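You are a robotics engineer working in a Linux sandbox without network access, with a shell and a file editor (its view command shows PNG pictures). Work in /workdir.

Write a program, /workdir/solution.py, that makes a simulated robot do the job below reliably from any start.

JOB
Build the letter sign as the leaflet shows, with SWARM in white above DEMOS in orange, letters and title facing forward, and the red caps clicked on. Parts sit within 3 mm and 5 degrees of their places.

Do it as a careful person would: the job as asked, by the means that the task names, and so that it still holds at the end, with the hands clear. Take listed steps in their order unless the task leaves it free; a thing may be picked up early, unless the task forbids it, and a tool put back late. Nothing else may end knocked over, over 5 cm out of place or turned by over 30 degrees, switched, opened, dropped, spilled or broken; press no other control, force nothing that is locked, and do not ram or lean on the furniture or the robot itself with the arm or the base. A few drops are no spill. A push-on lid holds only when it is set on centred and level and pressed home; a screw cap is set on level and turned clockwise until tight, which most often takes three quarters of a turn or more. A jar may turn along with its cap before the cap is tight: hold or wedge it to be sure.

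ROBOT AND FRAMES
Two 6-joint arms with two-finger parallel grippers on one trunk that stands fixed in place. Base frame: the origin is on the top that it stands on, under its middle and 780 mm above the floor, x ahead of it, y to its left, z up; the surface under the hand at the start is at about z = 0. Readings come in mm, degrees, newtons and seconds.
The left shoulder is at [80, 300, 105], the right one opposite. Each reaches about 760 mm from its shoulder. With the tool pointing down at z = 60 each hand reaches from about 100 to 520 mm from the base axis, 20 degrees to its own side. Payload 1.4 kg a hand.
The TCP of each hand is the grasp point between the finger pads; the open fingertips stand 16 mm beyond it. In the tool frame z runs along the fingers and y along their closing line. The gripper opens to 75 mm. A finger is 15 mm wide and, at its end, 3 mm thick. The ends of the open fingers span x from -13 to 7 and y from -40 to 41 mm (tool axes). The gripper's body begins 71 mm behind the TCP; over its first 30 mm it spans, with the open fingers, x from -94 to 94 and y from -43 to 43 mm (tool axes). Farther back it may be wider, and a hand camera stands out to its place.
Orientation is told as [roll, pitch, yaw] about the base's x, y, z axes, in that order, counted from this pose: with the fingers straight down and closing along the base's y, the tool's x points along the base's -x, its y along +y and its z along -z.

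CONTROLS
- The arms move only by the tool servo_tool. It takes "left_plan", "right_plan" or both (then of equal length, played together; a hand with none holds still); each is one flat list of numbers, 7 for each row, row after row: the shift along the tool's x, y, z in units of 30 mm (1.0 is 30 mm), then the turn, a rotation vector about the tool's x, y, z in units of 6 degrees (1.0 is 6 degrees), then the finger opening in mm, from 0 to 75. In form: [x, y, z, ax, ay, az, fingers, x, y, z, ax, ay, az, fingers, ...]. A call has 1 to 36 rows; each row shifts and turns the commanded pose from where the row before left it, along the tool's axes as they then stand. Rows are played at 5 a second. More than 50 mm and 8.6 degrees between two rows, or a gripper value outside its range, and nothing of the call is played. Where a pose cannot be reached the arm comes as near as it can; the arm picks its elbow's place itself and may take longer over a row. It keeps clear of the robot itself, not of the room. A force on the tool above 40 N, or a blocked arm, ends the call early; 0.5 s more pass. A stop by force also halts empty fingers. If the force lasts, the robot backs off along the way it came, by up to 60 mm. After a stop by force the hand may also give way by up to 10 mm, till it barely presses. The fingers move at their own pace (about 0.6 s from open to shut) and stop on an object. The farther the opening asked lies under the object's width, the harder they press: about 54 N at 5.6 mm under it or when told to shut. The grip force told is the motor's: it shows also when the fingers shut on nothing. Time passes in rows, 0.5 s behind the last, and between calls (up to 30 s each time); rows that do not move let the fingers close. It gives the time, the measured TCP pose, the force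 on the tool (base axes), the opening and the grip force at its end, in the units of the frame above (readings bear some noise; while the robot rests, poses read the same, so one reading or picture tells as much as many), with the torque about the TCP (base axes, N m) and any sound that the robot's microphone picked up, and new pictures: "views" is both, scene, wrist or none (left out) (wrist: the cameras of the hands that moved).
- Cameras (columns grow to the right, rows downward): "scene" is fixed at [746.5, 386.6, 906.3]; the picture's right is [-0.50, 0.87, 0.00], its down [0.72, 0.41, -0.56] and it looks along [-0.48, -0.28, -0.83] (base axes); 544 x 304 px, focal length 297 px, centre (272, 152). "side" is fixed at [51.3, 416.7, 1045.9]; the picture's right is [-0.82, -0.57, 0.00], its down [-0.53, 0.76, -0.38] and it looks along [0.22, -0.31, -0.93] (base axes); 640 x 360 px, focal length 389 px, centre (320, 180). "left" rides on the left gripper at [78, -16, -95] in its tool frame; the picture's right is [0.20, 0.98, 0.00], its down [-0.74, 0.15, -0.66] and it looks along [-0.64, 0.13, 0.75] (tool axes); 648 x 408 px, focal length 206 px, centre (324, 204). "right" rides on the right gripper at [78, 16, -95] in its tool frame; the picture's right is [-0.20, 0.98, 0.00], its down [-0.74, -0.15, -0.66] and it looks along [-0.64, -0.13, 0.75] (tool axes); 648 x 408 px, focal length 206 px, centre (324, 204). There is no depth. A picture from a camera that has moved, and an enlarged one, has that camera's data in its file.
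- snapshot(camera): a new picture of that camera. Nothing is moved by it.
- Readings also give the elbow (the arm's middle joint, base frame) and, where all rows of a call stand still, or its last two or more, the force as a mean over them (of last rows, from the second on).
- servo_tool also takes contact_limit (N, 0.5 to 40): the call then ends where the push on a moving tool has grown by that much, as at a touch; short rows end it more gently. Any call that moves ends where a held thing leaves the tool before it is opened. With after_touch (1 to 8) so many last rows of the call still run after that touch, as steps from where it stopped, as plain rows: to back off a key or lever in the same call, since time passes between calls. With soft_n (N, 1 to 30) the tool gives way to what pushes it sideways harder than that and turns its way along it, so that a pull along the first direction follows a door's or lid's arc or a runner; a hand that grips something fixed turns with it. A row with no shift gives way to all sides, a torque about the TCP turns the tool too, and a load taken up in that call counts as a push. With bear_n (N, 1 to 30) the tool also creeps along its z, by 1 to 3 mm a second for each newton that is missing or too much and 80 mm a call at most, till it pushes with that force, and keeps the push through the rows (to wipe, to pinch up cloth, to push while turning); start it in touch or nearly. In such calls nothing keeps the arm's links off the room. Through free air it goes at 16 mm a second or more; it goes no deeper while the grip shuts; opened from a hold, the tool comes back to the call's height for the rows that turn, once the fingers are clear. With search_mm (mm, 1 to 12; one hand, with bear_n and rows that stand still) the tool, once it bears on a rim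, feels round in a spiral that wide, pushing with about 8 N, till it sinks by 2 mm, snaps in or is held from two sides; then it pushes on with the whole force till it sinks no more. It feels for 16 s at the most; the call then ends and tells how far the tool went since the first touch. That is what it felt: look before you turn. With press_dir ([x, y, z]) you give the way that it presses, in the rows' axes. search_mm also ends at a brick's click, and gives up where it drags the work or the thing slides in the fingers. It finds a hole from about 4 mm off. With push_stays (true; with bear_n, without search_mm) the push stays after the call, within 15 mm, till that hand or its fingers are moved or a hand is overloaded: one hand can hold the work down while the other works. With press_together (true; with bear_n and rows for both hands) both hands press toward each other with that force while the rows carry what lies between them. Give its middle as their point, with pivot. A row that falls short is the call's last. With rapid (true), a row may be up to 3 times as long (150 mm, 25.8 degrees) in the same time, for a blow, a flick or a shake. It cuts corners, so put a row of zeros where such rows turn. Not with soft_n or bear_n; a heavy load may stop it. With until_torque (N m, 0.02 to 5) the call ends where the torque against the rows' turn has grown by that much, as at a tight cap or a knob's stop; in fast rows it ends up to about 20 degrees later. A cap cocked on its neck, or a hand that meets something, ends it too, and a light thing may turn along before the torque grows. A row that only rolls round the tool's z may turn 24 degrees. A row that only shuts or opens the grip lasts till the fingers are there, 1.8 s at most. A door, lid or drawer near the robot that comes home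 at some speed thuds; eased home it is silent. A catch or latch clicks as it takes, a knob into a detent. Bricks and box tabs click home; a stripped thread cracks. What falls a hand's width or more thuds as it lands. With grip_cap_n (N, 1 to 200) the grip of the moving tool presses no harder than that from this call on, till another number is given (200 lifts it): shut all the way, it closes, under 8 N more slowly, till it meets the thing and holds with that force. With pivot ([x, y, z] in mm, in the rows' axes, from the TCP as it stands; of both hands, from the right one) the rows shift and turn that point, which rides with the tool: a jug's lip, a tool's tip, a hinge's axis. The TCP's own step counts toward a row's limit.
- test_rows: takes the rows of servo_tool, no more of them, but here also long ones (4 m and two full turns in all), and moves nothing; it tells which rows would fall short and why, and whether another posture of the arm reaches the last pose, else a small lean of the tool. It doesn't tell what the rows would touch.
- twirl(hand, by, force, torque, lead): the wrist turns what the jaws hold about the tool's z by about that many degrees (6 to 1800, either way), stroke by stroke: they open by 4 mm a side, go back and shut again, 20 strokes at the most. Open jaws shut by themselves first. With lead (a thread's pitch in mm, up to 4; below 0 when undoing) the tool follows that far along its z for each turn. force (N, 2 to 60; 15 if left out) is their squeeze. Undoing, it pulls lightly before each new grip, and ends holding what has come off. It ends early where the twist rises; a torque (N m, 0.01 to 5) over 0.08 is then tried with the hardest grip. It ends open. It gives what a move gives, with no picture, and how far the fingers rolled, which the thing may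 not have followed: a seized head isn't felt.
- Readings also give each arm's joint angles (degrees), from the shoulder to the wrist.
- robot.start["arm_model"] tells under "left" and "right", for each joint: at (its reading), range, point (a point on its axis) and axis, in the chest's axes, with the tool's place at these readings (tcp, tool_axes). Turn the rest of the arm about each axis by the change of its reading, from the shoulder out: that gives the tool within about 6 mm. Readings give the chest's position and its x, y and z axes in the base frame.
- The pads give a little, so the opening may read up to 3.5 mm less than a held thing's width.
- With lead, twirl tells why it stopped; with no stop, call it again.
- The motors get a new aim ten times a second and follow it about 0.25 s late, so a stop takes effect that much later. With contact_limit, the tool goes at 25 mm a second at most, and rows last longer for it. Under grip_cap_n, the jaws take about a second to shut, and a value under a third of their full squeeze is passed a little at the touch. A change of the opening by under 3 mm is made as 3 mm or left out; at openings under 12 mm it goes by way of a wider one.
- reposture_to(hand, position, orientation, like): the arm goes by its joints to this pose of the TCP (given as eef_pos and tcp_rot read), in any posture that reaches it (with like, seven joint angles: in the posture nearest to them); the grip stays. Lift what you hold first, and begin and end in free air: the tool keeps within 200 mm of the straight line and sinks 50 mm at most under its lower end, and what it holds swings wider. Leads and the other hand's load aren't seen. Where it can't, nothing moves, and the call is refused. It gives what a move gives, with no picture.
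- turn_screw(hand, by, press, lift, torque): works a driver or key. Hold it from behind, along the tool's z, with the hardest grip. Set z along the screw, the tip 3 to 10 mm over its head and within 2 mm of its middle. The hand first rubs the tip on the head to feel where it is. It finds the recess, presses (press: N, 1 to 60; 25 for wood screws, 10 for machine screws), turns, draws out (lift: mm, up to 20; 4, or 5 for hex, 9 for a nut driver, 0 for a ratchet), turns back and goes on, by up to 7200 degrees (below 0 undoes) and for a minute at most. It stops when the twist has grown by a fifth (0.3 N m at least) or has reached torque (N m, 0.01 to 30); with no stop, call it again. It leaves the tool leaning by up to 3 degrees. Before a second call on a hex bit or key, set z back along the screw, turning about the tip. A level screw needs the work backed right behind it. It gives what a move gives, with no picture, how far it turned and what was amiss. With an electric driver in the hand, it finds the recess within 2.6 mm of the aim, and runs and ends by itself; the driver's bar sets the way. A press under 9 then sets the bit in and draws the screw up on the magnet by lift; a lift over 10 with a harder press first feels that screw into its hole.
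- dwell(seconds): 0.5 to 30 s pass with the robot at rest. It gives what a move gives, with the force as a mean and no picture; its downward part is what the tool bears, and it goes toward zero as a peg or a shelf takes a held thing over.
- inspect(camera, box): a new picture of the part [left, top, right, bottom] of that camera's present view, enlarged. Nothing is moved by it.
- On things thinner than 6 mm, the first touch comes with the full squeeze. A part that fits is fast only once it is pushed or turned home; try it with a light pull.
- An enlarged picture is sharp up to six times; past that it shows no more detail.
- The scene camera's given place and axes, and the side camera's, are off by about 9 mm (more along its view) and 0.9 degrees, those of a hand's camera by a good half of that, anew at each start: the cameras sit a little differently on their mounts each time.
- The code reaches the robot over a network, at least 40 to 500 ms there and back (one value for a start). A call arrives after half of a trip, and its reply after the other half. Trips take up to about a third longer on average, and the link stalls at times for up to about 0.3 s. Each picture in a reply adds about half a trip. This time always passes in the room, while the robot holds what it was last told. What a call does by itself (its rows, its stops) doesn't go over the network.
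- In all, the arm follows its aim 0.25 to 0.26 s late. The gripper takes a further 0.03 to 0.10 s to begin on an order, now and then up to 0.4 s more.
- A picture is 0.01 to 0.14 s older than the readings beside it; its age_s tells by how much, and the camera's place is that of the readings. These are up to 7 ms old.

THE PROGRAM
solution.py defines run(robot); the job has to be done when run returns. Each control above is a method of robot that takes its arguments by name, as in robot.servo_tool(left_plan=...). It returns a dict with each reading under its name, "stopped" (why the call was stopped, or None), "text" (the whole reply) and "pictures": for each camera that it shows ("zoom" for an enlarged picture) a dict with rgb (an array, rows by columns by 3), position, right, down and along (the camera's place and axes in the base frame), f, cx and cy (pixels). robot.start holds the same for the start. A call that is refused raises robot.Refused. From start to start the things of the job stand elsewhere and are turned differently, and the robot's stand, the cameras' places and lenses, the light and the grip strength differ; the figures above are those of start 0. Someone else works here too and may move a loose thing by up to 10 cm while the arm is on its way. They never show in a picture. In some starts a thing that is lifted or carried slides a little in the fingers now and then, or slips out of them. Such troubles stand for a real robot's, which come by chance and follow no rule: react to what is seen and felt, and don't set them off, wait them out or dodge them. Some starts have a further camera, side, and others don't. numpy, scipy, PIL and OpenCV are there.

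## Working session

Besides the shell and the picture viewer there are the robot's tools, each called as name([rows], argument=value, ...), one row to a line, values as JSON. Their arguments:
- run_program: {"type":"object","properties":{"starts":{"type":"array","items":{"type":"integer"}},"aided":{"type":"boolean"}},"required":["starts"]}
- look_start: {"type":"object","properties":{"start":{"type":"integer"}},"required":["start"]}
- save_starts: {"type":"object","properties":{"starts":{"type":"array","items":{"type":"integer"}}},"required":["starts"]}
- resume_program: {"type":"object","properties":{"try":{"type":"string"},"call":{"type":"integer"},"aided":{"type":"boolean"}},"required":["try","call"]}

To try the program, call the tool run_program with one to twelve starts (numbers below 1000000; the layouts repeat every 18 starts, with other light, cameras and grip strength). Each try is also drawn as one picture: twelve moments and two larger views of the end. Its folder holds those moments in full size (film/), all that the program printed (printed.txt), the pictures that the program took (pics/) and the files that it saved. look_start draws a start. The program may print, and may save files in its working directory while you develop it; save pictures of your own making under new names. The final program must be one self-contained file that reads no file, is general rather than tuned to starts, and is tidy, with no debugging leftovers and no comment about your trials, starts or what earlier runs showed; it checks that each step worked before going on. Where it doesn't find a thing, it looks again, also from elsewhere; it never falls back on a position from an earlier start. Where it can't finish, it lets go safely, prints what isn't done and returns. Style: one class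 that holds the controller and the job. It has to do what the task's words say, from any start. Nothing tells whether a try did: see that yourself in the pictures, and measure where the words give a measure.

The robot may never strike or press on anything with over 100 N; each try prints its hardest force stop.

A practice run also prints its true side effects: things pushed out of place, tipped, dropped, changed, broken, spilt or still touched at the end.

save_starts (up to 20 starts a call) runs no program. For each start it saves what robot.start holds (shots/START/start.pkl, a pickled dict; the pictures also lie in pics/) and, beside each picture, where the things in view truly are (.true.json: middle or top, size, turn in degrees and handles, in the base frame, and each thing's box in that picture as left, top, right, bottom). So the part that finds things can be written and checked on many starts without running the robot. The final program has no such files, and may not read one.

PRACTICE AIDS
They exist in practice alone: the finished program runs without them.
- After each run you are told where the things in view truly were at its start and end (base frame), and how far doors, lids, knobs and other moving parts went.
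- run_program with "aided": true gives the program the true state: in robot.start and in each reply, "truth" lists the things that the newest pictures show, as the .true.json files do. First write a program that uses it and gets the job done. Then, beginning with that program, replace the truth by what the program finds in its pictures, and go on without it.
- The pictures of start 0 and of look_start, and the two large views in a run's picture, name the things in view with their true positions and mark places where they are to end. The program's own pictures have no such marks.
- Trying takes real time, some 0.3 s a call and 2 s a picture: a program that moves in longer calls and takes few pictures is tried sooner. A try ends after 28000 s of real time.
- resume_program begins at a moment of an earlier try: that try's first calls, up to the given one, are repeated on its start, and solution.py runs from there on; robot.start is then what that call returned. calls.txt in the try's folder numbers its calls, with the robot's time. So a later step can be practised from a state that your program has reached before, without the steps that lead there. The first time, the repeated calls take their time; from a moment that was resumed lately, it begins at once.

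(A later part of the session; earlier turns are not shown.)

```bash
cd /workdir; cat src/p7*.py src/p8*.py
```

```text
    # ------------------------------------------------------------ room to move in

    def tools_at(self, arm, joints):
        """Where the tool truly is at these readings."""
        pose = self.pose(arm.links[0].parent)
        for i, (link, before, axis) in enumerate(zip(arm.links, (np.eye(4), *LINKS), JOINT_AXES)):
            pose = pose @ before @ turn(axis, joints[..., i]) @ link.error
        return pose @ (arm.flange.step @ arm.flange.error @ arm.tool.error)

    def joints_for(self, arm, tools, rounds=4):
        """The readings at which the tool truly has these poses; NaN where they are out of reach."""
        joints = backward(arm.side, tools)
        for _ in range(rounds):
            joints = backward(arm.side, forward(arm.side, joints) @ inverse(self.tools_at(arm, joints)) @ tools)
        return joints

    def part_boxes(self, without=()):
        return [(pose @ place, half) for shape, pose in self.bodies([self.board, *without]) for place, half in shape.boxes]

    def obstacles(self, arm, without=(), ground=True):
        """The boxes that a hand keeps clear of. The other arm counts as parked."""
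        behind = self.site @ shift(0, BOARD.shape.size[1] / 2 + 10) @ turn(0, 60)
        boxes = [(behind @ shift(0, 250, -100), (900, 250, 100)), (shift(0, 0, 500), (68, 48, 500))]
        for sign, side in zip((1, -1), SIDES):
            boxes += [(self.site @ shift(sign * (self.half_width + 100)), (100, 900, 900)),
                      (shift(*SHOULDER[side][:2]), (70, 105, 14)), (shift(*SHOULDER[side][:2]), (45, 45, 150))]
        other = self.arms[arm is self.arms[0]]
        frames = joint_frames(other.side, parked(other.side))
        boxes += [(frames[-1] @ shift(0, 0, -110), (95, 62, 127)), (frames[2] @ shift(122, 0, 30), (160, 45, 65))]
        if ground:
            boxes += [(shift(z=-100), (2000, 2000, 100 + self.floor)), (self.site @ shift(z=3), BOARD.shape.size / 2)]
        return boxes + self.part_boxes([arm.holds, *without])

    def cloud(self, arm):
        """Points on a hand and on what it holds, in the tool's frame."""
        if not arm.holds:
            return skin_at(arm.opening)
        points = arm.holds.kind.shape.points
        return np.vstack([skin_at(arm.width), carry(arm.holds.step @ arm.holds.error, points[::len(points) // 160 + 1])])

    def way_out(self, arm, tool, away, least=0):
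        """How far the hand has to go from this pose, in this direction, to be in the clear."""
        distances = np.arange(least, least + 100, 4.0)
        tools = np.array([shift(*away * distance) @ tool for distance in distances])
        room = clearances(carry(tools, self.cloud(arm)), self.obstacles(arm)).min(1).clip(None, 13)
        reached = np.minimum.accumulate(joint_room(self.joints_for(arm, tools))) > 1.5
        return distances[np.argmax(np.where(reached, room, -np.inf))]

    # ------------------------------------------------------------ moving

    def play(self, arm, way):
        """Commands these postures, one a row."""
        rows, aim = [], forward(arm.side, arm.command)
        way = np.clip(way, LOWEST + 0.3, HIGHEST - 0.3)
        for pose in forward(arm.side, way):
            for step in between(aim, pose, int(row_share(aim, pose, 48, 8.3)) + 1):
                twist, aim = to_twist(inverse(aim) @ step), step
                rows.append([*twist[:3] / 30, *twist[3:] / DEGREE / 6, arm.opening])
        arm.command = way[-1]
        for first in range(0, len(rows), 36):
            self.note(self.robot.servo_tool(**{arm.side + "_plan": np.ravel(rows[first:first + 36]).tolist()}))
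            stopped = self.reply["stopped"]
            if stopped:
                self.rejoin(arm, arm.joints)
            if arm.holds and self.reply[arm.side + "_opening"] < arm.width - 6:
                part, arm.holds = arm.holds, None
                self.lose(part, "slipped out of the fingers")
            if stopped:
                raise RuntimeError(stopped)

    def rejoin(self, arm, joints):
        """Goes to a posture by its absolute pose, after which the command is known exactly."""
        tool = forward(arm.side, joints)
        self.note(self.robot.reposture_to(
            hand=arm.side, position=tool[:3, 3].tolist(), like=list(self.reply[arm.side + "_joint angles"]),
            orientation=Rotation.from_matrix((tool @ DOWN)[:3, :3]).as_euler("xyz", degrees=True).tolist()))
        arm.command = joints

    def yielding(self, arm, newtons, point=(0, 0, 0)):
        """How far the joints give way to an upward force at a point of the tool."""
        force = self.pose(arm.tool)[2, :3] * newtons
        return tool_jacobian(arm.side, arm.joints).T @ np.r_[force, np.cross(point, force)] / STIFFNESS

    def sag(self, arm):
        """How much the command has to be ahead for the weight of a held part."""
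        if not arm.holds:
            return np.zeros(6)
        return self.yielding(arm, arm.holds.kind.weight, carry(arm.holds.step @ arm.holds.error, arm.holds.kind.shape.middle))

    def glide(self, arm, tool, step=7):
        """Goes straight to a pose. Each joint's command leads by its friction: as it stands if the joint is
        already drawn that way, else by the usual amount."""
        start = self.pose(arm.tool)
        way = self.joints_for(arm, between(start, tool, int(row_share(start, tool, step, step / 4)) + 1))
        if not joint_room(way).min() > 0:
            raise RuntimeError("the pose is out of reach")
        move, sag = way[-1] - arm.joints, self.sag(arm)
        lead = (arm.command - arm.joints - sag).clip(-1.7 * FRICTION, 1.7 * FRICTION)
        drawn = (lead * np.sign(move) > 0.55 * FRICTION) | (abs(move) < 0.04)
        self.play(arm, way[[*range(len(way)), -1]] + sag + np.where(drawn, lead, np.sign(move) * FRICTION * 0.9))

    def arch(self, arm, goal):
        """A way to a posture that keeps clear of everything, and high where it can."""
        ends, cloud, boxes = np.array([arm.joints, goal]), self.cloud(arm), self.obstacles(arm)
        share = np.linspace(0, 1, 50)[:, None]
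        blend = np.hstack([(1 - share) ** 3, 3 * share * (1 - share) ** 2, 3 * share ** 2 * (1 - share), share ** 3])
        lifts = sorted(itertools.product((0, 10, 22, 40), repeat=2), key=sum)
        best, least = None, np.inf
        for i, lift in enumerate(lifts + lifts[4:] * 4):
            bends = ends - np.outer(lift, [0, 1, 0, 0, 0, 0]) + (i >= len(lifts)) * CHANCE.normal(size=(2, 6)) * [8, 5, 12, 12, 10, 30]
            way = blend @ np.array([ends[0], *bends.clip(LOWEST + 2, HIGHEST - 2), ends[1]])
            clouds = carry(self.tools_at(arm, way), cloud)
            gone = np.r_[0, np.cumsum(np.linalg.norm(np.diff(clouds, axis=0), axis=2).max(1))]
            lack = 0
            for room, wanted, weight in ((clearances(clouds, boxes).min(1), 24, 1), (clouds[..., 2].min(1), 70, 0.1)):
                asked = np.minimum(room[0] + 0.2 * gone, room[-1] + 0.2 * (gone[-1] - gone)).clip(None, wanted + 2) - 2
                lack += weight * (asked - room).max().clip(0)
            if lack < least:
                best, least = way, lack
            if lack <= i / 20:
                break
        if least > 16:
            raise RuntimeError("no clear way was found")
        return best

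    def travel(self, arm, goal):
        """Goes to a posture through free air. The other arm is parked first."""
        self.note(self.reply)
        if arm is not self.busy:
            self.travel(self.busy, parked(self.busy.side))
            self.busy = arm
        way = self.arch(arm, goal)
        tools = forward(arm.side, way)
        speed = (30, 7) if arm.holds else (42, 7.8)
        rows = np.r_[0, np.cumsum([row_share(*pair, *speed) + 1e-6 for pair in zip(tools, tools[1:])])]
        steps = np.cumsum([0.3, 0.7, *[1] * max(0, int(rows[-1]) - 1), 0.7, 0.3, 0])
        way = np.array([np.interp(steps / steps[-1] * rows[-1], rows, angles) for angles in way.T]).T
        lead = FRICTION * np.tanh(np.diff(way[:-1], axis=0, prepend=[arm.joints]) / 0.05)
        self.play(arm, way + self.sag(arm) + lead[[*range(len(lead)), -1]])
        if (abs(arm.command - arm.joints - self.sag(arm)) > 2 * FRICTION + 0.3).any():
            self.rejoin(arm, arm.joints)
            if abs(arm.joints - goal).max() > 3:
                raise RuntimeError("the arm fell short of its goal")

    def set_fingers(self, arm, opening):
        """Opens or shuts the fingers with the arm slack, and tells their opening."""
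        self.play(arm, [arm.joints + self.sag(arm)])
        arm.opening = min(opening, WIDE_OPEN)
        self.play(arm, [arm.command] * 2)
        return self.reply[arm.side + "_opening"]

    def withdraw(self, arm, least=0):
        """Lifts what the hand holds, or draws the empty fingers back."""
        tool = self.pose(arm.tool)
        away = UP if arm.holds else -tool[:3, 2]
        distance = self.way_out(arm, tool, away, least)
        if distance:
            self.glide(arm, shift(*away * distance) @ tool, 10)

    # ------------------------------------------------------------ choosing grasps

    def goal(self, seat):
        """A seat's pose in the room. A rail on the risers follows their pins."""
        pose = self.pose(seat.on.part) @ seat.pose
        if seat.pins:
            left, right = (carry(inverse(pose) @ self.pose(pin.part), [0, 0, 95]) for pin in seat.pins)
            pose = pose @ shift(*(left + right)[:2] / 2) @ turn(2, (right - left)[1] / (2 * PIN_X) / DEGREE)
        return pose

    def grasp_costs(self, arm, part, poses, grasps, seat=None):
        """The cost of each grasp on a part at each of these poses; infinite where the hand can't be there."""
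        tools = poses[:, None] @ grasps.poses
        lean = 180 - tilt_of(tools)
        steepest = 62 if seat is None else 19 if seat.kind is CAP else 32
        costs = np.where(lean < steepest, grasps.costs + 3 * (lean / steepest) ** 2, np.inf)
        at = np.nonzero(lean < steepest)
        room = joint_room(self.joints_for(arm, tools[at], 1))
        for above in (shift(z=seat.depth + 14 if seat else 20) @ tools[at], tools[at] @ shift(z=-30)):
            room = np.minimum(room, joint_room(self.joints_for(arm, above, 1)))
        costs[at] += np.where(room > 2.5, 3 * ramp(room, 12, 2.5) ** 2, np.inf)
        boxes, left = self.obstacles(arm, [part]), np.argwhere(np.isfinite(costs))
        for first in range(0, len(left), 2000):
            at = tuple(left[first:first + 2000].T)
            skins = skin_at(grasps.widths[at[1]] + 2 * (RELEASE_GAP if seat else FINGER_GAP))
            gaps = clearances(carry(tools[at], skins), boxes)
            costs[at] += np.where(gaps.min(1) > 1, 4 * (ramp(gaps, 9, 1) ** 2).sum(1), np.inf)
        for culprit, tool in self.mishaps:
            if culprit is arm:
                costs += 4 * (np.linalg.norm(tools[..., :3, 3] - tool[:3, 3], axis=-1) < 40) * ramp(
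                    (tools[..., :3, :3] * tool[:3, :3]).sum((-1, -2)), 2.6, 3)
        return costs

    def free_spots(self, part):
        """Open, level places to put a part down: some that both arms reach, and some for each arm alone."""
        spots = self.tiles(30, 15) @ np.eye(2, 3)
        spots[:, 2] = self.ground(spots)
        rim = spots[:, None] + circle(min(2 * part.kind.shape.radius, 110) + 12) @ np.eye(2, 3)
        spots = spots[np.ptp(self.ground(rim), axis=1) == 0]
        discs = spots[:, None] + np.vstack([circle(size)[::2] for size in (30, 70, 120, 170)]) @ np.eye(2, 3) + 10 * UP
        gaps = clearances(discs.reshape(-1, 1, 3), self.obstacles(self.busy, [part], False)).min(1).reshape(len(spots), -1)
        merit = gaps.clip(0).mean(1) - 100 * (gaps[:, :24].min(1) < 5)
        reach = np.array([np.linalg.norm((spots - SHOULDER[side])[:, :2], axis=1) for side in SIDES])
        chosen = []
        for strain in [(reach.max(0) - 380).clip(0)] * 4 + list((abs(reach - 330) - 50).clip(0)):
            chosen.append(spots[np.argmax(merit - strain / 8)])
            merit -= 100 * (np.linalg.norm(spots - chosen[-1], axis=1) < 50)
        return chosen

    def stages(self, part):
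        """Poses in which a part can be put down on the way, and slightly tilted ones from which it drops into these."""
        kind, upright = part.kind, tilt_of(self.pose(part)) < 30
        rests = [kind.rests[0]]
        if not upright:
            rests.append(max(kind.rests, key=lambda rest: rest[2, :3] @ self.pose(part)[2, :3]))
        if rests[-1][2, 2] < -0.5:
            rests.append(kind.rests[1])
        level = np.array([shift(*spot) @ yaw @ rest for spot in self.free_spots(part) for rest in rests
                          for yaw in turn(2, np.arange(0, 360, 15 if upright else 30))])
        points = kind.shape.points[::len(kind.shape.points) // 100 + 1]
        level = level[clearances(carry(level, points), self.obstacles(self.busy, [part], False)).min(1) > 10]
        poses = level @ turn(0, [0] if upright else [0, -12, 12])[:, None]
        lowest = carry(poses, kind.shape.points)[..., 2].min(-1)
        poses[..., 2, 3] += lowest[0] - lowest
        return poses

    def places(self, part, seat, detours):
        """Where a part may be let go, with the cost still to come from there, and each arm's least cost of each grasp."""
        kind, places = part.kind, []
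        for (height, tilt, cost), alike in itertools.product(seat.releases, kind.alike):
            local = shift(z=height) @ turn(0, tilt) @ alike
            places.append(Record(seat=seat, local=local, pose=self.goal(seat) @ local, cost=cost))
        poses, ahead = np.array([place.pose for place in places]), np.array([[place.cost] for place in places])
        onward = np.array([(self.grasp_costs(arm, part, poses, kind.grasps, seat) + ahead).min(0) for arm in self.arms])
        poses = self.stages(part) if detours else np.zeros(0)
        if poses.size:
            costs = np.array([self.grasp_costs(arm, part, poses.reshape(-1, 4, 4), kind.grasps) for arm in self.arms])
            costs = costs.reshape(2, *poses.shape[:2], -1)
            for _ in range(3):
                ahead = DETOUR + (costs[:, 0] + onward[:, None]).min((0, 2)) + (np.arange(len(poses)) > 0)[:, None]
                onward = np.minimum(onward, (costs + ahead[..., None]).min((1, 2)))
            places += [Record(seat=None, pose=poses[at], rest=poses[0, at[1]], cost=min(cost, 100))
                       for at, cost in np.ndenumerate(ahead)]
        return places, onward

    def choose_grasp(self, seat):
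        """The part, arm and grasp that bring a part to this seat at the least cost."""
        kind, offers = seat.kind, []
        for detours in (False, True):
            for part in self.loose(kind):
                onward = self.places(part, seat, detours)[1]
                for arm, ahead in zip(self.arms, onward):
                    costs = self.grasp_costs(arm, part, self.pose(part) @ kind.alike, kind.grasps) + ahead
                    alike, grasp = np.unravel_index(costs.argmin(), costs.shape)
                    offers.append(Record(cost=costs.min(), part=part, arm=arm, width=kind.grasps.widths[grasp],
                                         pose=kind.alike[alike] @ kind.grasps.poses[grasp]))
            best = min(offers, key=lambda offer: offer.cost)
            if best.cost < DETOUR + 3:
                break
        if np.isinf(best.cost):
            raise RuntimeError(f"no grasp on the {kind.name} leads to its seat")
        return best

    def choose_place(self, arm, seat):
        """Where the hand best lets go of what it holds."""
        grasp = Record(poses=inverse(arm.holds.step @ arm.holds.error)[None], widths=np.array([arm.width]), costs=np.zeros(1))
        for detours in (False, True):
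            offers = []
            places = self.places(arm.holds, seat, detours)[0]
            for group in ([place for place in places if place.seat is own] for own in (seat, None)):
                if group:
                    costs = self.grasp_costs(arm, arm.holds, np.array([place.pose for place in group]), grasp, group[0].seat)
                    offers += [(cost + place.cost, place) for cost, place in zip(costs[:, 0], group)]
            cost, place = min(offers, key=lambda offer: offer[0])
            if cost < DETOUR + 3:
                break
        if np.isinf(cost):
            raise RuntimeError(f"there is no place to put the {arm.holds.kind.name}")
        return place
```

```bash
cd /workdir; cat src/p9*.py; cat dev/hooks.py; cat dev/ed.py
```

```text
    # ------------------------------------------------------------ the job

    def watch(self, arm, points, restless, wide=False):
        """Looks at these points, and tells how well the first of the restless parts is borne out."""
        if wide:
            self.study(self.look(arm), self.parts, restless)
        return self.study(self.look(arm, points), self.parts, restless).get(restless[0][0], 0)

    def miss(self, arm, tool, away, points):
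        """How far these points of the tool lie beside their line to the given pose."""
        errors = carry(self.pose(arm.tool), points) - carry(tool, points)
        return np.linalg.norm(errors - np.outer(errors @ away, away), axis=1).max()

    def pick(self, grasp):
        arm, part = grasp.arm, grasp.part
        arm.opening = min(grasp.width + 2 * FINGER_GAP, WIDE_OPEN)
        tool = self.pose(part) @ grasp.pose
        self.mishaps.append((arm, tool))
        hover = self.way_out(arm, tool, -tool[:3, 2], 12)
        self.travel(arm, self.joints_for(arm, tool @ shift(z=-hover)))
        self.doubt[part.slot, part.slot] += self.resting_doubt(part.kind, self.pose(part), 1) / 2
        for i, back in enumerate((hover - 5, hover - 8, hover - 9, 0)):
            pose = self.pose(part)
            points = carry(pose, part.kind.shape.corners.clip(-40, 100) if part.kind is not RAIL else RAIL.shape.corners)
            if self.watch(arm, points, [(part, self.resting_doubt(part.kind, pose, 4))], i == 0) < 0.3:
                self.mishaps.pop()
                self.lose(part, "is not where it was")
            tool = self.pose(part) @ grasp.pose
            if back == 0 or self.miss(arm, tool, tool[:3, 2], [[0, 0, 16]]) < 1.2:
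                break
            self.glide(arm, tool @ shift(z=-back))
        self.glide(arm, tool)
        if np.linalg.norm((self.pose(arm.tool) - tool)[:3, 3]) > 1.5:
            self.glide(arm, tool)
        if np.linalg.norm((self.pose(arm.tool) - tool)[:3, 3]) > 3.5:
            part.sure = False
            raise RuntimeError(f"the fingers met something beside the {part.kind.name}")
        if not -4.5 < self.set_fingers(arm, 0) - grasp.width < 3:
            self.set_fingers(arm, grasp.width + 2 * FINGER_GAP)
            part.sure = False
            raise RuntimeError(f"the {part.kind.name} was not gripped")
        self.mishaps.pop()
        offset = to_twist(inverse(self.pose(arm.tool)) @ tool) * [1, 0, 1, 0, 1, 0]
        pose = self.pose(arm.tool) @ from_twist(offset) @ inverse(grasp.pose)
        self.settle(part, arm.tool, pose, adjoint(grasp.pose) @ doubts([1, 0.3, 0.7], [0.6, 1.5, 0.4]) @ adjoint(grasp.pose).T)
        arm.holds, arm.width = part, grasp.width
        self.withdraw(arm, 8)

    def watch_load(self, arm, points, others=(), wide=False):
        """Measures the held part, which may have slid between the fingers."""
        part = arm.holds
        onto = adjoint(inverse(part.step @ part.error))
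        for mm, degrees in ((2, 4), (6, 12)):
            slack = onto @ doubts([mm, 0.2, mm], [0.7, degrees, 0.4]) @ onto.T
            if self.watch(arm, points, [(part, slack), *others], wide) > 0.4:
                return True
        return False

    def tool_for(self, arm, place):
        pose = self.goal(place.seat) @ place.local if place.seat else place.pose
        return pose @ inverse(arm.holds.step @ arm.holds.error)

    def let_go(self, arm, parent, pose, doubt, gap):
        part = arm.holds
        self.play(arm, [arm.joints + self.sag(arm)])
        arm.holds = None
        self.settle(part, parent, pose, doubt)
        self.set_fingers(arm, arm.width + 2 * gap)
        self.withdraw(arm, 15)

    def put_down(self, arm, place):
        """Puts the held part down on the way to its seat."""
        part, tool = arm.holds, self.tool_for(arm, place)
        self.mishaps.append((arm, tool))
        self.travel(arm, self.joints_for(arm, shift(z=self.way_out(arm, tool, UP, 12)) @ tool))
        self.watch_load(arm, carry(self.pose(part), part.kind.shape.corners), wide=True)
        for height in (4, -1):
            self.glide(arm, shift(z=height) @ self.tool_for(arm, place))
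        error = (self.pose(part) - place.pose)[:3, 3]
        if error[2] > 4:
            raise RuntimeError(f"something is under the {part.kind.name}")
        self.mishaps.pop()
        pose = shift(*error[:2]) @ place.rest
        self.let_go(arm, None, pose, self.resting_doubt(part.kind, pose, 2), FINGER_GAP)

    def line_up(self, arm, place, aside):
        """Brings the held part over its seat, just above the rim."""
        part, seat, base = arm.holds, place.seat, self.seats[0].part
        rim = seat.depth - place.local[2, 3]
        self.doubt[base.slot, base.slot] += doubts([0.6, 0.6, 0.3], [0.1, 0.1, 0.15])
        for i, gap in enumerate((11, 8, 5.5, 4, 3, 6, 4, 2.5, None)):
            corners = part.kind.shape.corners
            points = np.vstack([carry(self.pose(part), corners), carry(self.goal(seat) @ shift(z=seat.depth), corners[::2] * 1.3)])
            if not self.watch_load(arm, points, [(base, doubts([3, 3, 1], [0.5, 0.3, 1]))] * (i == 0), i == 0):
                raise RuntimeError(f"the {part.kind.name} is not seen well in the hand")
            tool, up = shift(*aside) @ self.tool_for(arm, place), self.goal(seat)[:3, 2]
            feet = carry(part.step @ part.error, corners[::2])
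            if gap is None or (i > 2 and self.miss(arm, tool, up, feet) < 0.55):
                return tool, up, rim
            self.glide(arm, shift(*up * (rim + gap)) @ tool)

    def height_over(self, arm, tool, up):
        """How far the held part's highest corner is above where it would be with the tool at this pose."""
        feet = carry(arm.holds.step @ arm.holds.error, arm.holds.kind.shape.corners[::2])
        return ((carry(self.pose(arm.tool), feet) - carry(tool, feet)) @ up).max()

    def press_home(self, arm, tool, up):
        """Presses a cap on, harder each time. The command allows for how the joints give way."""
        joints, clicked = self.joints_for(arm, tool), False
        for newtons in (8, 15, 22, 29):
            self.play(arm, np.linspace(arm.command, joints + self.yielding(arm, -newtons), 5)[1:])
            clicked = "click" in self.reply["text"]
            if clicked:
                break
        self.play(arm, np.linspace(arm.command, joints, 5)[1:])
        return clicked

    def insert(self, arm, place):
        """Puts the held part into its seat, lets go and checks it."""
        part, seat, tool = arm.holds, place.seat, self.tool_for(arm, place)
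        self.mishaps.append((arm, tool))
        up = self.goal(seat)[:3, 2]
        self.travel(arm, self.joints_for(arm, shift(*up * self.way_out(arm, tool, up, seat.depth - place.local[2, 3] + 12)) @ tool))
        for aside in ((0, 0), (0, 0), (1, 0), (-1, 0), (0, 1), (0, -1)):
            tool, up, rim = self.line_up(arm, place, aside)
            for height in ([rim - 9] if rim > 14 else []) + [-1.5]:
                self.glide(arm, shift(*up * height) @ tool, 4)
                entered = self.height_over(arm, tool, up) < max(height, 0) + min(3.5, rim / 2)
                if not entered:
                    break
            if part.kind is CAP and self.height_over(arm, tool, up) < rim - 2:
                entered = self.press_home(arm, tool, up)
            if entered:
                break
            self.glide(arm, shift(*up * (rim + 14)) @ tool)
        else:
            raise RuntimeError(f"the {seat.name} does not go in")
        self.mishaps.pop()
        self.let_go(arm, seat.on.part, self.goal(seat), doubts([0.5, 0.5, 0.2], [0.3, 15 / part.kind.shape.radius, 30 / part.kind.shape.radius]), RELEASE_GAP)
        seat.part = part
        self.verify(arm, seat)

    def verify(self, arm, seat):
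        """Checks a part in its seat; if it is off, it counts as loose again."""
        part = seat.part
        points = carry(self.pose(part), part.kind.shape.corners)
        support = self.watch(arm, points, [(part, doubts([2, 2, 3], 150 / part.kind.shape.radius))], part.kind is RAIL)
        errors = carry(self.pose(part), part.kind.shape.corners) - carry(self.goal(seat), part.kind.shape.corners)
        if support < 0.3 or np.linalg.norm(errors, axis=1).max() > 3.5:
            seat.part, part.sure = None, False
            self.settle(part, None, self.pose(part), doubts(2, 3))
            raise RuntimeError(f"the {seat.name} does not sit right")

    def advance(self, seat):
        """Takes the next step toward filling a seat."""
        self.note(self.reply)
        if self.busy.holds:
            place = self.choose_place(self.busy, seat)
            (self.insert if place.seat else self.put_down)(self.busy, place)
        elif not self.loose(seat.kind):
            self.search(seat.kind)
        elif not all(part.sure for part in self.loose(seat.kind)):
            self.confirm([part for part in self.loose(seat.kind) if not part.sure])
        else:
            self.pick(self.choose_grasp(seat))

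    def fill(self, seat):
        self.mishaps, trouble = [], None
        for _ in range(24):
            try:
                if trouble:
                    trouble = None
                    self.withdraw(self.busy)
                self.advance(seat)
            except (RuntimeError, self.robot.Refused) as error:
                trouble = error
                print(f"{seat.name}: {error}")
            if seat.part:
                return
        raise LookupError(f"the {seat.name} could not be mounted")

    def build(self):
        try:
            self.survey()
            for seat in self.seats[1:]:
                self.fill(seat)
        except LookupError as error:
            print(error)
        self.travel(self.busy, parked(self.busy.side))
        undone = [seat.name for seat in self.seats if not seat.part]
        print("Not done: " + ", ".join(undone) if undone else "The sign is built.")


def run(robot):
    SignBuilder(robot).build()


# ======================= development hooks
import pickle, time, traceback, os
cv2.setNumThreads(1)
np.set_printoptions(precision=2,suppress=True,linewidth=200)
KINDS={k.name:k for k in KIT+[BOARD]}
class _P(pickle.Pickler):
    def persistent_id(self,o):
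        if o is Record: return 'Record'
        if isinstance(o,Record) and hasattr(o,'twins'): return o.name
class _U(pickle.Unpickler):
    def persistent_load(self,k): return Record if k=='Record' else KINDS[k]
def dump_state(B,path,extra=None):
    d={k:v for k,v in vars(B).items() if k not in('robot','reply')}
    _P(open(path,'wb')).dump((d,{k:v for k,v in B.reply.items() if k!='pictures'},extra))
def load_state(path,robot=None):
    d,reply,extra=_U(open(path,'rb')).load();B=SignBuilder.__new__(SignBuilder);vars(B).update(d);B.robot=robot;B.reply=reply;return B,extra
def overlay(B,view,parts=None):
    im=(255*(view.image.clip(0,255)/255.)**.7).astype('u1')
    for part in parts or B.parts:
        s=sight(view,part.kind.shape,B.pose(part),B.bodies([part,B.board]),500)
        if s:
            for p in pixels(view,carry(inverse(view.pose)@B.pose(part),s[1])): cv2.circle(im,(int(p[0]*8),int(p[1]*8)),7,(0,255,0),-1,cv2.LINE_AA,3)
    return im
class Spy:
    def __init__(s,r): s.r=r;s.n=0;s.pics=0;s.start=r.start;s.Refused=r.Refused
    def __getattr__(s,k):
        f=getattr(s.r,k)
        def g(**a):
            s.n+=1;r=f(**a);s.pics+=len(r.get('pictures') or {})
            if k=='inspect': G.cam=camera_pose(r['pictures']['zoom']);return r
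            for l in r['text'].split('\n'):
                if l.split(':')[0] not in r and not l.startswith(('stops so far','truth')) and k in('servo_tool','reposture_to') and len(l)>3: LOG('  TEXT',l[:200])
                elif l.startswith('sound'): LOG('  TEXT',l[:200])
            if r.get('truth'): TRUTH.update({(t['name'],):t for t in r['truth'] if isinstance(t,dict)})
            return r
        return g
TRUTH={};G=Record(B=None,f=None,k=0)
def LOG(*a):
    if G.f: print(f"[{G.B.robot.n} {G.B.reply.get('time',0):.0f}s]",*a,file=G.f,flush=True)
def short(k): return k.name.replace('white ','w').replace('orange ','o')
def where(B,p):
    T=B.pose(p);return f'{short(p.kind)}@{carry(T,p.kind.shape.middle).round().astype(int)} yaw{yaw_of(T):.0f} tilt{tilt_of(T):.0f}'
def hook(name):
    def deco(h):
        f=getattr(SignBuilder,name);setattr(SignBuilder,name,lambda B,*a,**k:h(B,lambda:f(B,*a,**k),*a,**k))
    return deco
@hook('look')
def _(B,f,arm,points=None):
    v=f();v.no=B.robot.pics;m=inverse(read_tool(B.reply,arm.side))@G.cam;d=np.linalg.norm((m-vars(G).setdefault(arm.side,m))[:3,3])
    if d>0.35: LOG(f'  CREEP {d:.2f}')
    return v
@hook('study')
def _(B,f,view,parts,restless=()):
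    if not restless: return f()
    p=restless[0][0];before=inverse(B.pose(view.arm.tool))@B.pose(p);t0=B.pose(view.arm.tool);r=f();after=inverse(B.pose(view.arm.tool))@B.pose(p)
    tw=to_twist(inverse(before)@after);tw[3:]/=DEGREE;tt=to_twist(inverse(t0)@B.pose(view.arm.tool));tt[3:]/=DEGREE
    LOG(f' see#{view.no} f{view.focus:.0f}',short(p.kind),f'{r.get(p,-1):.2f} d',tw.round(1),'tool',tt.round(1),' '.join(f'{short(q.kind)}{100*s:.0f}' for q,s in r.items() if q is not p))
    if SAVE: cv2.imwrite(f'o{view.no:03d}.jpg',overlay(B,view,list(r) or [p])[...,::-1],[1,85])
    return r
@hook('glide')
def _(B,f,arm,tool,step=7):
    a=B.pose(arm.tool);f();b=B.pose(arm.tool);e=to_twist(inverse(tool)@b)
    LOG(' glide',(tool-a)[:3,3].round(1),'err',(b-tool)[:3,3].round(1),(e[3:]/DEGREE).round(1),'lead',(arm.command-arm.joints).round(2),'F',B.reply[arm.side+'_force'])
@hook('travel')
def _(B,f,arm,goal):
    f();LOG(' travel',arm.side,np.round(goal).astype(int),B.pose(arm.tool)[:3,3].round().astype(int),'err',(arm.joints-goal).round(1))
@hook('rejoin')
def _(B,f,arm,j): LOG(' REJOIN',(arm.command-arm.joints).round(1) if arm.command is not None else '');f()
@hook('set_fingers')
def _(B,f,arm,o):
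    r=f();LOG(' fingers',o,'->',r,B.reply[arm.side+'_finger_force']);return r
@hook('choose_grasp')
def _(B,f,seat):
    g=f();T=B.pose(g.part)@g.pose;LOG('GRASP',seat.name,where(B,g.part),g.arm.side,f'cost {g.cost:.1f} w{g.width} lean {180-tilt_of(T):.0f} at',g.pose[:3,3].round());return g
@hook('choose_place')
def _(B,f,arm,seat):
    p=f();LOG('PLACE',seat.name if p.seat else 'stage',p.pose[:3,3].round(),f'tilt {tilt_of(p.pose):.0f} lean {180-tilt_of(B.tool_for(arm,p)):.0f}');return p
@hook('miss')
def _(B,f,*a):
    r=f();LOG(f' miss {r:.2f}');return r
@hook('height_over')
def _(B,f,*a):
    r=f();LOG(f' height {r:.2f}');return r
@hook('press_home')
def _(B,f,arm,tool,up):
    r=f();LOG(' pressed',r,(B.pose(arm.tool)-tool)[:3,3].round(1));return r
@hook('verify')
def _(B,f,arm,seat):
    p=seat.part
    try: f()
    finally:
        tw=to_twist(inverse(B.goal(seat))@B.pose(p));tw[3:]/=DEGREE;LOG('VERIFY',seat.name,tw.round(1),'ok' if seat.part else 'BAD')
@hook('identify')
def _(B,f,part,views,least):
    a=where(B,part);J=[];global judge;j=judge
    def judge(*x):
        J.append(j(*x));return J[-1]
    try: f()
    finally: judge=j
    J.sort(key=lambda x:-x.merit)
    LOG('IDENT',a,'->',where(B,part) if part in B.parts else 'DROPPED',[v.no for v in views][:3],' '.join(f'{short(x.kind)} {x.merit:.0f}/{x.score:.2f}' for x in J[:3]))
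    if SAVE and len(views)<4 and part in B.parts:
        for v in views: cv2.imwrite(f'o{v.no:03d}.jpg',overlay(B,v,[part])[...,::-1],[1,85])
@hook('find_small_parts')
def _(B,f,views):
    f();LOG('FOUND',len(B.parts),'missing',[k.name for c in COLOURS for k in B.missing(c)],f'cpu {time.process_time():.0f}')
@hook('fill')
def _(B,f,seat):
    i=B.seats.index(seat)
    if seat.part: return
    if i>LAST: raise LookupError('stop')
    dump_state(B,f'state{i}.pkl');LOG('SEAT',i,seat.name,f'cpu {time.process_time():.0f}');f()
def run(robot):
    spy=Spy(robot);G.f=open('log.txt','w');global print;pr=print
    def print(*a,**k):
        if 'file' in k: return pr(*a,**k)
        if isinstance(a[0],(KeyError,IndexError)): LOG(traceback.format_exc())
        LOG('PRINT',*a);pr(*[str(x)[:110] for x in a])
    if RESUME:
        B,_=load_state(RESUME,spy);B.survey=lambda:None;G.B=B;B.note(robot.start)
    else: G.B=B=SignBuilder(spy)
    try: B.build()
    except Exception: LOG(traceback.format_exc());print(traceback.format_exc()[-100:])
    LOG('END',f'cpu {time.process_time():.0f}')
import os;os.chdir('/workdir/src')
def sub(f,a,b,n=1):
    s=open(f).read();assert a in s,(f,a);open(f,'w').write(s.replace(a,b) if n==0 else s.replace(a,b,n))
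def cut(f,a,b,new):
    s=open(f).read();i=s.index(a);j=s.index(b,i) if b else len(s);open(f,'w').write(s[:i]+new+s[j:])
P1,P2,P3,P4,P5,P6,P7,P8,P9=sorted(f for f in os.listdir('.') if f[0]=='p' and f.endswith('.py'));H='/workdir/dev/hooks.py'
```

```bash
cd /workdir; grep CREEP runs/015_start3/log.txt | awk '{print $NF}' | sort -n | awk '{a[NR]=$1} END{print a[1],a[int(NR/4)],a[int(NR/2)],a[int(3*NR/4)],a[NR]}'; sed -n '1,20p' runs/015_start3/log.txt | cut -c1-150; grep -n "SEAT" runs/015_start3/log.txt
```

```text
0.36 0.53 0.72 1.45 2.41
[0 0s]  REJOIN 
[1 1s]  REJOIN 
[3 4s]  travel left [-12  -8   0 -14 -15   0] [309 203 226] err [-0.1 -0.2  0.2 -0.  -0.  -0. ]
[5 6s]  travel left [-35   0  -8 -12   0  40] [293 102 224] err [ 0.1 -0.1  0.4 -0.3 -0.2 -0.3]
[7 9s]  travel left [  8 -22   5 -22   0   0] [311 338 265] err [ 0.4 -0.1 -0.1  0.2  0.2 -0.2]
[8 11s]  travel right [ 12  -8   0 -14  15   0] [ 310 -204  227] err [-0.1 -0.  -0.3  0.2 -0.1  0.2]
[10 13s]  travel right [ 35   0  -8 -12   0 -40] [ 294 -102  225] err [-0.1  0.6 -0.8  0.5  0.1  0. ]
[12 16s]  travel right [ 39  -1   3 -21  20 -25] [241 -55 193] err [ 0.2 -0.4  0.3  0.1 -0.   0.1]
[14 18s]  travel right [ 46 -23  21 -20  10 -40] [ 169 -104  190] err [-0.1 -0.2  0.2  0.1  0.2  0.1]
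[16 21s]  travel right [ 60  32 -37 -26   4 -45] [273 148 192] err [ 0.  -0.3  0.4 -0.6 -0.1  0. ]
[18 23s]  travel right [ 51  20 -28  -9  -6 -35] [292   1 205] err [-0.2  0.   0.2  0.1  0.2  0.1]
[20 26s]  travel right [ 27 -13  12 -10  16  12] [ 226 -172  187] err [ 0.1 -0.1  0.2 -0.2 -0.2 -0.3]
[21 26s]   CREEP 0.59
[22 29s]  travel right [ -3 -11  12 -20  14  97] [ 361 -318  185] err [-0.   0.6  0.2 -0.1 -0.1 -0.1]
[23 29s]   CREEP 1.55
[24 32s]  travel right [ 36 -14  16 -13   3 105] [ 293 -174  178] err [-0.1 -0.1  0.1 -0.1  0.2  0.1]
[25 32s]   CREEP 2.15
[26 38s]  travel right [ -8 -22   5 -22   0   0] [ 312 -336  267] err [ 0.  -0.4 -0.2 -0.1 -0.2  0.1]
[27 40s]  travel left [-36 -10   7 -12  -8  37] [227 119 199] err [ 0.1  0.   0.5 -0.3  0.  -0. ]
[29 42s]  travel left [-32   6  -6  -9 -14  28] [274  94 197] err [ 0.1  0.2 -0.  -0.2 -0.1 -0.1]
124:[112 143s] SEAT 1 title cpu 28
220:[184 258s] SEAT 2 left riser cpu 34
345:[272 357s] SEAT 3 right riser cpu 40
399:[305 393s] SEAT 4 upper rail cpu 41
461:[342 432s] SEAT 5 lower rail cpu 43
```

```bash
cd /workdir; sed -n '395,517p' runs/015_start3/log.txt | cut -c1-190
```

```text
[304 393s]  glide [-0.2  0.1 59. ] err [ 1.  -1.2 -0.2] [0.2 0.2 0. ] lead [-0.06 -0.97 -0.21  0.27 -0.06  0.09] F [0.1, 0.1, -0.6]
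[305 393s]   CREEP 0.56
[305 393s]  see#156 f510 riser 0.66 d [ 0.5 -0.   0.1 -0.3 -0.4  0.1] tool [-0.1  0.6  0.1 -0.   0.  -0.1] rail71 rail67 base79 wA61 oO53 wS83
[305 393s] VERIFY right riser [-0.1  0.1 -0.  -0.1 -0.3  0.3] ok
[305 393s] SEAT 4 upper rail cpu 41
[305 393s] GRASP upper rail rail@[400  81  14] yaw90 tilt0 left cost 1.7 w38.0 lean 6 at [ 1. -0. 23.]
[306 397s]  travel right [ -8 -22   5 -22   0   0] [ 312 -334  265] err [ 0.3  0.2 -0.6  0.5 -0.3 -0.3]
[307 401s]  travel left [-36  31  -9 -26  -5 -56] [403  83  55] err [-0.   0.2 -0.6 -0.1  0.1 -0.2]
[308 401s]   CREEP 0.63
[308 401s]  see#157 f206 rail 0.74 d [-0.8  1.   1.  -0.1  0.1 -0.2] tool [ 0.9  0.8  0.7  0.   0.1 -0.3] rail75 base47 title86
[309 401s]   CREEP 0.63
[309 401s]  see#158 f206 rail 0.75 d [-0.  -0.   0.  -0.1  0.   0. ] tool [ 0.   0.  -0.   0.1  0.1 -0. ] rail76 base68 title88
[309 401s]  miss 3.87
[310 402s]  glide [-3.6  0.4 -5.6] err [-0.9  0.2 -0.7] [0.1 0.2 0. ] lead [-0.15 -0.73  0.44 -0.55 -0.74  0.22] F [1.5, -0.9, -0.1]
[311 402s]   CREEP 0.60
[311 402s]  see#159 f206 rail 0.75 d [-0.2 -0.2  0.4 -0.1  0.   0. ] tool [ 0.2 -0.1  0.4  0.1  0.1 -0. ] rail75 base63 title88
[311 402s]  miss 1.21
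[312 404s]  glide [ 1.  -0.6 -1.9] err [ 0.3 -0.5 -0.2] [ 0.1 -0.3 -0.2] lead [ 0.15  0.62  0.51 -0.47 -0.38  0.17] F [0.2, 0.2, 0.1]
[313 404s]   CREEP 0.77
[313 404s]  see#160 f206 rail 0.75 d [ 1.1 -0.8 -0.5 -0.1 -0.   0.2] tool [-0.3 -0.4 -0.3  0.1  0.   0. ] rail52 base55 title85
[313 404s]  miss 1.83
[314 405s]  glide [ 0.4  1.5 -1.3] err [0.1 0.5 0. ] [-0.   0.  -0.1] lead [ 0.09 -0.66  0.49 -0.48  0.38  0.09] F [-0.1, 0.1, -0.2]
[315 405s]   CREEP 0.70
[315 405s]  see#161 f206 rail 0.75 d [ 0.5 -0.3 -0.  -0.1 -0.   0. ] tool [-0.3 -0.3 -0.   0.1 -0.   0. ] rail51 base59 title82
[316 407s]  glide [  0.2  -1.6 -15. ] err [-0.4 -0.6 -0. ] [ 0.  -0.1  0.2] lead [-0.19  0.68  0.45 -0.46  0.43  0.37] F [0.4, -0.2, 1.0]
[318 410s]  fingers 0 -> 37.3 54.9
[319 411s]  glide [ 0.  0. 16.] err [ 1.2 -0.9 -2.2] [0.1 0.1 0. ] lead [ 0.   -1.55 -0.42  0.71  0.07  0.  ] F [-0.2, -0.3, -1.3]
[319 411s] PLACE upper rail [325.  81.  85.] tilt 0 lean 6
[320 414s]  travel left [-44  18 -11 -12  -4 -48] [325  80 147] err [-0.1  0.1 -0.3  0.1 -0.  -0.2]
[321 414s]   CREEP 0.91
[321 414s]  see#162 f206 rail 0.64 d [-1.3 -0.   0.6  0.   0.  -0. ] tool [-0.5  0.1 -0.2 -0.  -0.1 -0. ] rail75 board63 base79 oO28 title76
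[322 414s]   CREEP 0.91
[322 414s]  see#163 f206 rail 0.65 d [-0.1 -0.  -0.1 -0.1  0.  -0. ] tool [-0.   0.1 -0.   0.  -0.  -0. ] rail75 board67 base80 oO29 title74
[323 416s]  glide [-0.1  3.3 -3.2] err [-0.2 -0.  -0.7] [0.1 0.1 0.1] lead [ 0.33 -1.    0.23 -0.44  0.14 -0.24] F [0.6, -1.3, 0.2]
[324 416s]   CREEP 0.62
[324 416s]  see#164 f206 rail 0.64 d [-0. -0. -0. -0.  0. -0.] tool [-0.2 -0.7  0.1  0.1 -0.   0. ] rail48 board21 base50 oO21 title66
[325 418s]  glide [ 1.   0.4 -2.3] err [-0.4  0.7  0.5] [ 0. -0.  0.] lead [ 0.28 -0.85  0.15 -0.54  0.19 -0.14] F [0.7, -0.5, -0.3]
[326 418s]   CREEP 0.58
[326 418s]  see#165 f206 rail 0.63 d [-0. -0. -0. -0.  0. -0.] tool [-0.4 -0.4  0.3  0.1 -0.   0.1] rail63 board75 base81 oO24 title76
[327 419s]  glide [ 0.7 -0.3 -2.7] err [ 0.4 -0.  -0. ] [-0.  -0.1 -0. ] lead [ 0.21  0.41  0.14 -0.46  0.64  0.35] F [0.0, 0.2, -0.4]
[328 419s]   CREEP 0.48
[328 419s]  see#166 f206 rail 0.64 d [-0. -0. -0. -0.  0. -0.] tool [-0.5  0.   0.   0.  -0.   0.1] rail71 board71 base81 oO32 title77
[328 419s]  miss 0.68
[329 420s]  glide [-0.3  0.5 -1.5] err [0.6 0.3 0. ] [-0.2  0.1 -0. ] lead [ 0.23 -0.94  0.11 -0.35  0.38  0.27] F [1.2, -0.6, -0.1]
[330 420s]   CREEP 0.87
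[330 420s]  see#167 f206 rail 0.64 d [-0. -0. -0. -0.  0. -0.] tool [-0.1 -0.   0.2  0.   0.   0. ] rail73 board75 base81 oO38 title75
[330 420s]  miss 0.81
[331 422s]  glide [-0.5 -0.1 -0.8] err [-0.1  0.4 -0. ] [-0.   0.2  0. ] lead [ 0.26 -0.95  0.33 -0.43 -0.45 -0.31] F [1.2, -1.0, -0.7]
[332 422s]   CREEP 0.81
[332 422s]  see#168 f206 rail 0.64 d [-0. -0. -0. -0.  0. -0.] tool [ 0.1  0.2  0.  -0.  -0.  -0. ] rail72 board57 base77 oO38 title74
[332 422s]  miss 0.57
[333 423s]  glide [ 0.  -0.5  3.1] err [-0.6 -0.  -0.3] [ 0.1 -0.   0. ] lead [ 0.29  0.44 -0.86  0.63 -0.34 -0.33] F [-0.8, 2.1, -2.0]
[334 423s]   CREEP 0.65
[334 423s]  see#169 f206 rail 0.64 d [-0. -0. -0. -0.  0.  0.] tool [ 0.2  0.4 -0.1 -0.1  0.1 -0. ] rail72 board41 base73 oO39 title73
[334 423s]  miss 0.37
[335 425s]  glide [  0.2  -0.2 -14.8] err [0.  0.5 0.9] [-0.   0.1 -0.1] lead [ 0.27 -0.99  0.57 -0.75 -0.4  -0.37] F [1.7, -1.8, -0.7]
[335 425s]  height 18.27
[336 427s]  glide [ -0.   -0.5 -19.4] err [-0.8 -0.9  0.5] [-0.2 -0.1  0.3] lead [-0.01 -0.81  0.43 -0.6  -0.45 -0.38] F [0.5, -0.5, 0.2]
[336 427s]  height -0.71
[339 430s]  fingers 44.0 -> 44.6 0.1
[340 432s]  glide [-0.   2.9 26.8] err [ 0.9 -0.1 -1. ] [ 0.   0.1 -0.1] lead [ 0.23 -0.97 -0.42  0.6  -0.03 -0.36] F [0.1, 0.0, -0.6]
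[341 432s]   CREEP 0.52
[341 432s]  see#170 f206 rail 0.72 d [-1.1  0.1 -0.8 -0.  -0.1  0.1] tool [-0.8 -0.1  0.2  0.1  0.   0.1] rail74 board73 base79 wA46 oO29 riser53 title77
[342 432s]   CREEP 0.52
[342 432s]  see#171 f206 rail 0.73 d [-0.  -0.  -0.2 -0.  -0.  -0. ] tool [-0.   0.   0.1 -0.  -0.   0. ] rail73 board62 base79 wA43 oO30 riser50 title77
[342 432s] VERIFY upper rail [-0.3 -0.1 -0.3 -0.   0.  -0. ] ok
[342 432s] SEAT 5 lower rail cpu 43
[342 432s] GRASP lower rail rail@[469  81  14] yaw90 tilt0 left cost 3.9 w38.0 lean 6 at [ 1. -0. 23.]
[343 435s]  travel left [-31  47 -35 -16  -5 -61] [473  85  54] err [ 0.   0.2 -0.5 -0.4 -0.  -0.4]
[344 435s]   CREEP 0.64
[344 435s]  see#172 f206 rail 0.74 d [ 1.  -0.2  0.6  0.   0.1  0.1] tool [-0.2  0.8 -0.1 -0.   0.1  0.2] rail73 board60 base63 wS42 riser82
[345 435s]   CREEP 0.64
[345 435s]  see#173 f206 rail 0.74 d [ 0.2  0.   0.3 -0.  -0.   0. ] tool [ 0.1  0.3 -0.1 -0.   0.   0. ] rail73 board71 base63 wS38 riser83
[345 435s]  miss 4.02
[346 437s]  glide [-3.4  1.2 -4.8] err [ 0.6 -0.  -0.6] [-0.1  0.   0.1] lead [ 0.24 -0.69  0.42 -0.3  -0.55  0.4 ] F [1.8, -1.4, 0.6]
[347 437s]   CREEP 0.78
[347 437s]  see#174 f206 rail 0.74 d [-0.4 -0.1  0.5 -0.1  0.1  0. ] tool [ 0.4 -0.1  0.4  0.   0.1  0. ] rail74 board78 base59 wS31 riser83
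[347 437s]  miss 0.73
[348 438s]  glide [ -0.5  -2.3 -17.8] err [-0.7 -1.   1.5] [-0.2 -0.   0.1] lead [-0.09  0.92  0.31 -0.48 -0.65  0.3 ] F [0.3, -0.5, 1.4]
[349 440s]  glide [ 0.7  1.  -1.5] err [-0.   0.8  0.1] [ 0.1 -0.1 -0.2] lead [ 0.14  0.96 -0.58  0.49 -0.52 -0.33] F [-2.3, 2.1, 0.6]
[351 442s]  fingers 0 -> 37.3 54.8
[352 443s]  glide [ 0.  0. 16.] err [-0.2  0.3 -2.6] [ 0.1  0.  -0. ] lead [ 0.07 -0.04 -1.31  1.08 -0.08  0.03] F [-1.9, 0.5, -1.4]
[352 443s] PLACE lower rail [269.  81.  43.] tilt 5 lean 8
[353 448s]  travel left [-53   6  16 -31   0 -39] [267  83  90] err [-0.  -0.   0.1 -0.1  0.2 -0. ]
[354 448s]   CREEP 0.68
[354 448s]  see#175 f206 rail 0.65 d [-0.8 -0.   0.3 -0.1  0.1 -0.1] tool [-0.3 -0.4  0.1  0.2  0.   0.1] rail71 board64 base76 wA41 wS3 riser86 title78
[355 448s]   CREEP 0.68
[355 448s]  see#176 f206 rail 0.65 d [-0.1 -0.  -0.  -0.  -0.  -0. ] tool [ 0.   0.1  0.2  0.1 -0.  -0. ] rail71 board90 base77 wA47 wS1 riser84 title77
[356 450s]  glide [ 0.7  1.6 -5.3] err [-1.1  0.2 -1.6] [ 0.3  0.2 -0.1] lead [ 0.39  0.17  0.2  -0.44 -0.33 -0.42] F [0.8, -1.3, 0.4]
[357 450s]   CREEP 1.07
[357 450s]  see#177 f206 rail 0.66 d [-0. -0. -0. -0.  0. -0.] tool [-0.   0.2  0.   0.  -0.   0. ] rail71 board95 base78 wA35 riser82 title77
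[358 451s]  glide [ 0.9 -0.2 -1.4] err [1.9 1.1 0.2] [-0.1  0.  -0.2] lead [ 0.02 -0.96  0.28 -0.44  0.57 -0.22] F [0.4, -0.7, -0.7]
[359 451s]   CREEP 0.48
[359 451s]  see#178 f206 rail 0.66 d [-0. -0. -0. -0.  0. -0.] tool [-0.2 -0.5  0.2  0.1 -0.   0. ] rail70 board56 base80 wA24 riser71 title76
[360 452s]  glide [-1.3 -0.8 -2.4] err [-0.4 -0.8 -0.9] [ 0.  -0.1 -0. ] lead [-0.14  0.35  0.17 -0.2  -0.21  0.11] F [0.5, 0.9, 0.4]
[361 452s]   CREEP 0.62
[361 452s]  see#179 f206 rail 0.64 d [-0. -0. -0. -0.  0. -0.] tool [ 0.   0.1 -0.1 -0.  -0.  -0. ] rail37 board60 base28 wA23 wS0 riser2 title11
[361 452s]  miss 0.98
[362 454s]  glide [ 0.3  0.8 -0.7] err [ 1.4 -0.4 -0.3] [-0.1 -0.1 -0.2] lead [ 0.08  0.15  0.33 -0.41 -0.18 -0.34] F [-0.2, 0.6, -0.5]
[363 454s]   CREEP 0.83
[363 454s]  see#180 f206 rail 0.64 d [-0. -0. -0. -0.  0. -0.] tool [ 0.1  0.2  0.  -0.  -0.  -0. ] rail68 board96 base86 wA25 wS1 riser76 title78
[363 454s]  miss 2.37
[364 455s]  glide [-1.6  0.3 -0.7] err [ 0.3 -0.5 -0.6] [-0.1 -0.1  0.4] lead [-0.21 -0.92  0.18 -0.14 -0.16  0.02] F [0.3, -0.7, -0.8]
[365 455s]   CREEP 0.55
[365 455s]  see#181 f206 rail 0.65 d [-0. -0. -0. -0.  0. -0.] tool [ 0.1  0.4  0.1  0.  -0.  -0. ] rail48 board71 base44 wA14 wS3 riser6 title63
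[365 455s]  miss 2.03
[366 457s]  glide [-0.6  0.5  3.7] err [-0.1 -0.7 -0.5] [ 0.1 -0.1  0.1] lead [-0.21 -1.   -0.76  0.64  0.06  0.42] F [-0.8, 0.3, -1.4]
[367 457s]   CREEP 0.48
[367 457s]  see#182 f206 rail 0.64 d [-0. -0. -0. -0.  0. -0.] tool [ 0.4  0.2  0.2 -0.   0.  -0.1] rail65 board91 base74 wA25 riser72 title75
[367 457s]  miss 0.47
[368 459s]  glide [ -0.2   0.2 -13.8] err [ 0.3 -0.6  0.7] [-0.2 -0.1 -0.1] lead [-0.2   0.46  0.44 -0.52  0.58  0.34] F [0.0, 0.7, 0.0]
[368 459s]  height -0.39
[371 462s]  fingers 44.0 -> 44.6 0.0
[372 463s]  glide [-2.1  2.9 26.8] err [ 1.2 -0.8 -0.8] [-0.2 -0.2 -0. ] lead [ 0.17 -0.75 -0.67  1.02 -0.08 -0.22] F [0.4, -1.3, 0.2]
[373 463s]   CREEP 0.58
[373 463s]  see#183 f206 rail 0.69 d [-0.7  0.6  0.7  0.3 -0.   0.1] tool [-0.6 -0.7  0.4  0.2 -0.   0.1] rail71 board62 base68 wA39 wS37 riser81 title77
[374 463s]   CREEP 0.58
[374 463s]  see#184 f206 rail 0.69 d [-0.1 -0.   0.2  0.2 -0.   0. ] tool [-0.   0.   0.1  0.  -0.   0. ] rail71 board97 base70 wA42 wS39 riser82 title78
[374 463s] VERIFY lower rail [ 0.2 -0.3  0.3  0.3 -0.  -0. ] ok
[374 463s] PRINT stop
[375 468s]  travel left [  8 -22   5 -22   0   0] [317 332 259] err [-0.3  0.4  0.7 -0.6  0.  -0.2]
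[375 468s] PRINT Not done: lower left cap, upper left cap, lower right cap, upper right cap, white S, white W, white A, white R, white M, orange D, orange E, orange M, orange O, orange S
[375 468s] END cpu 44
```

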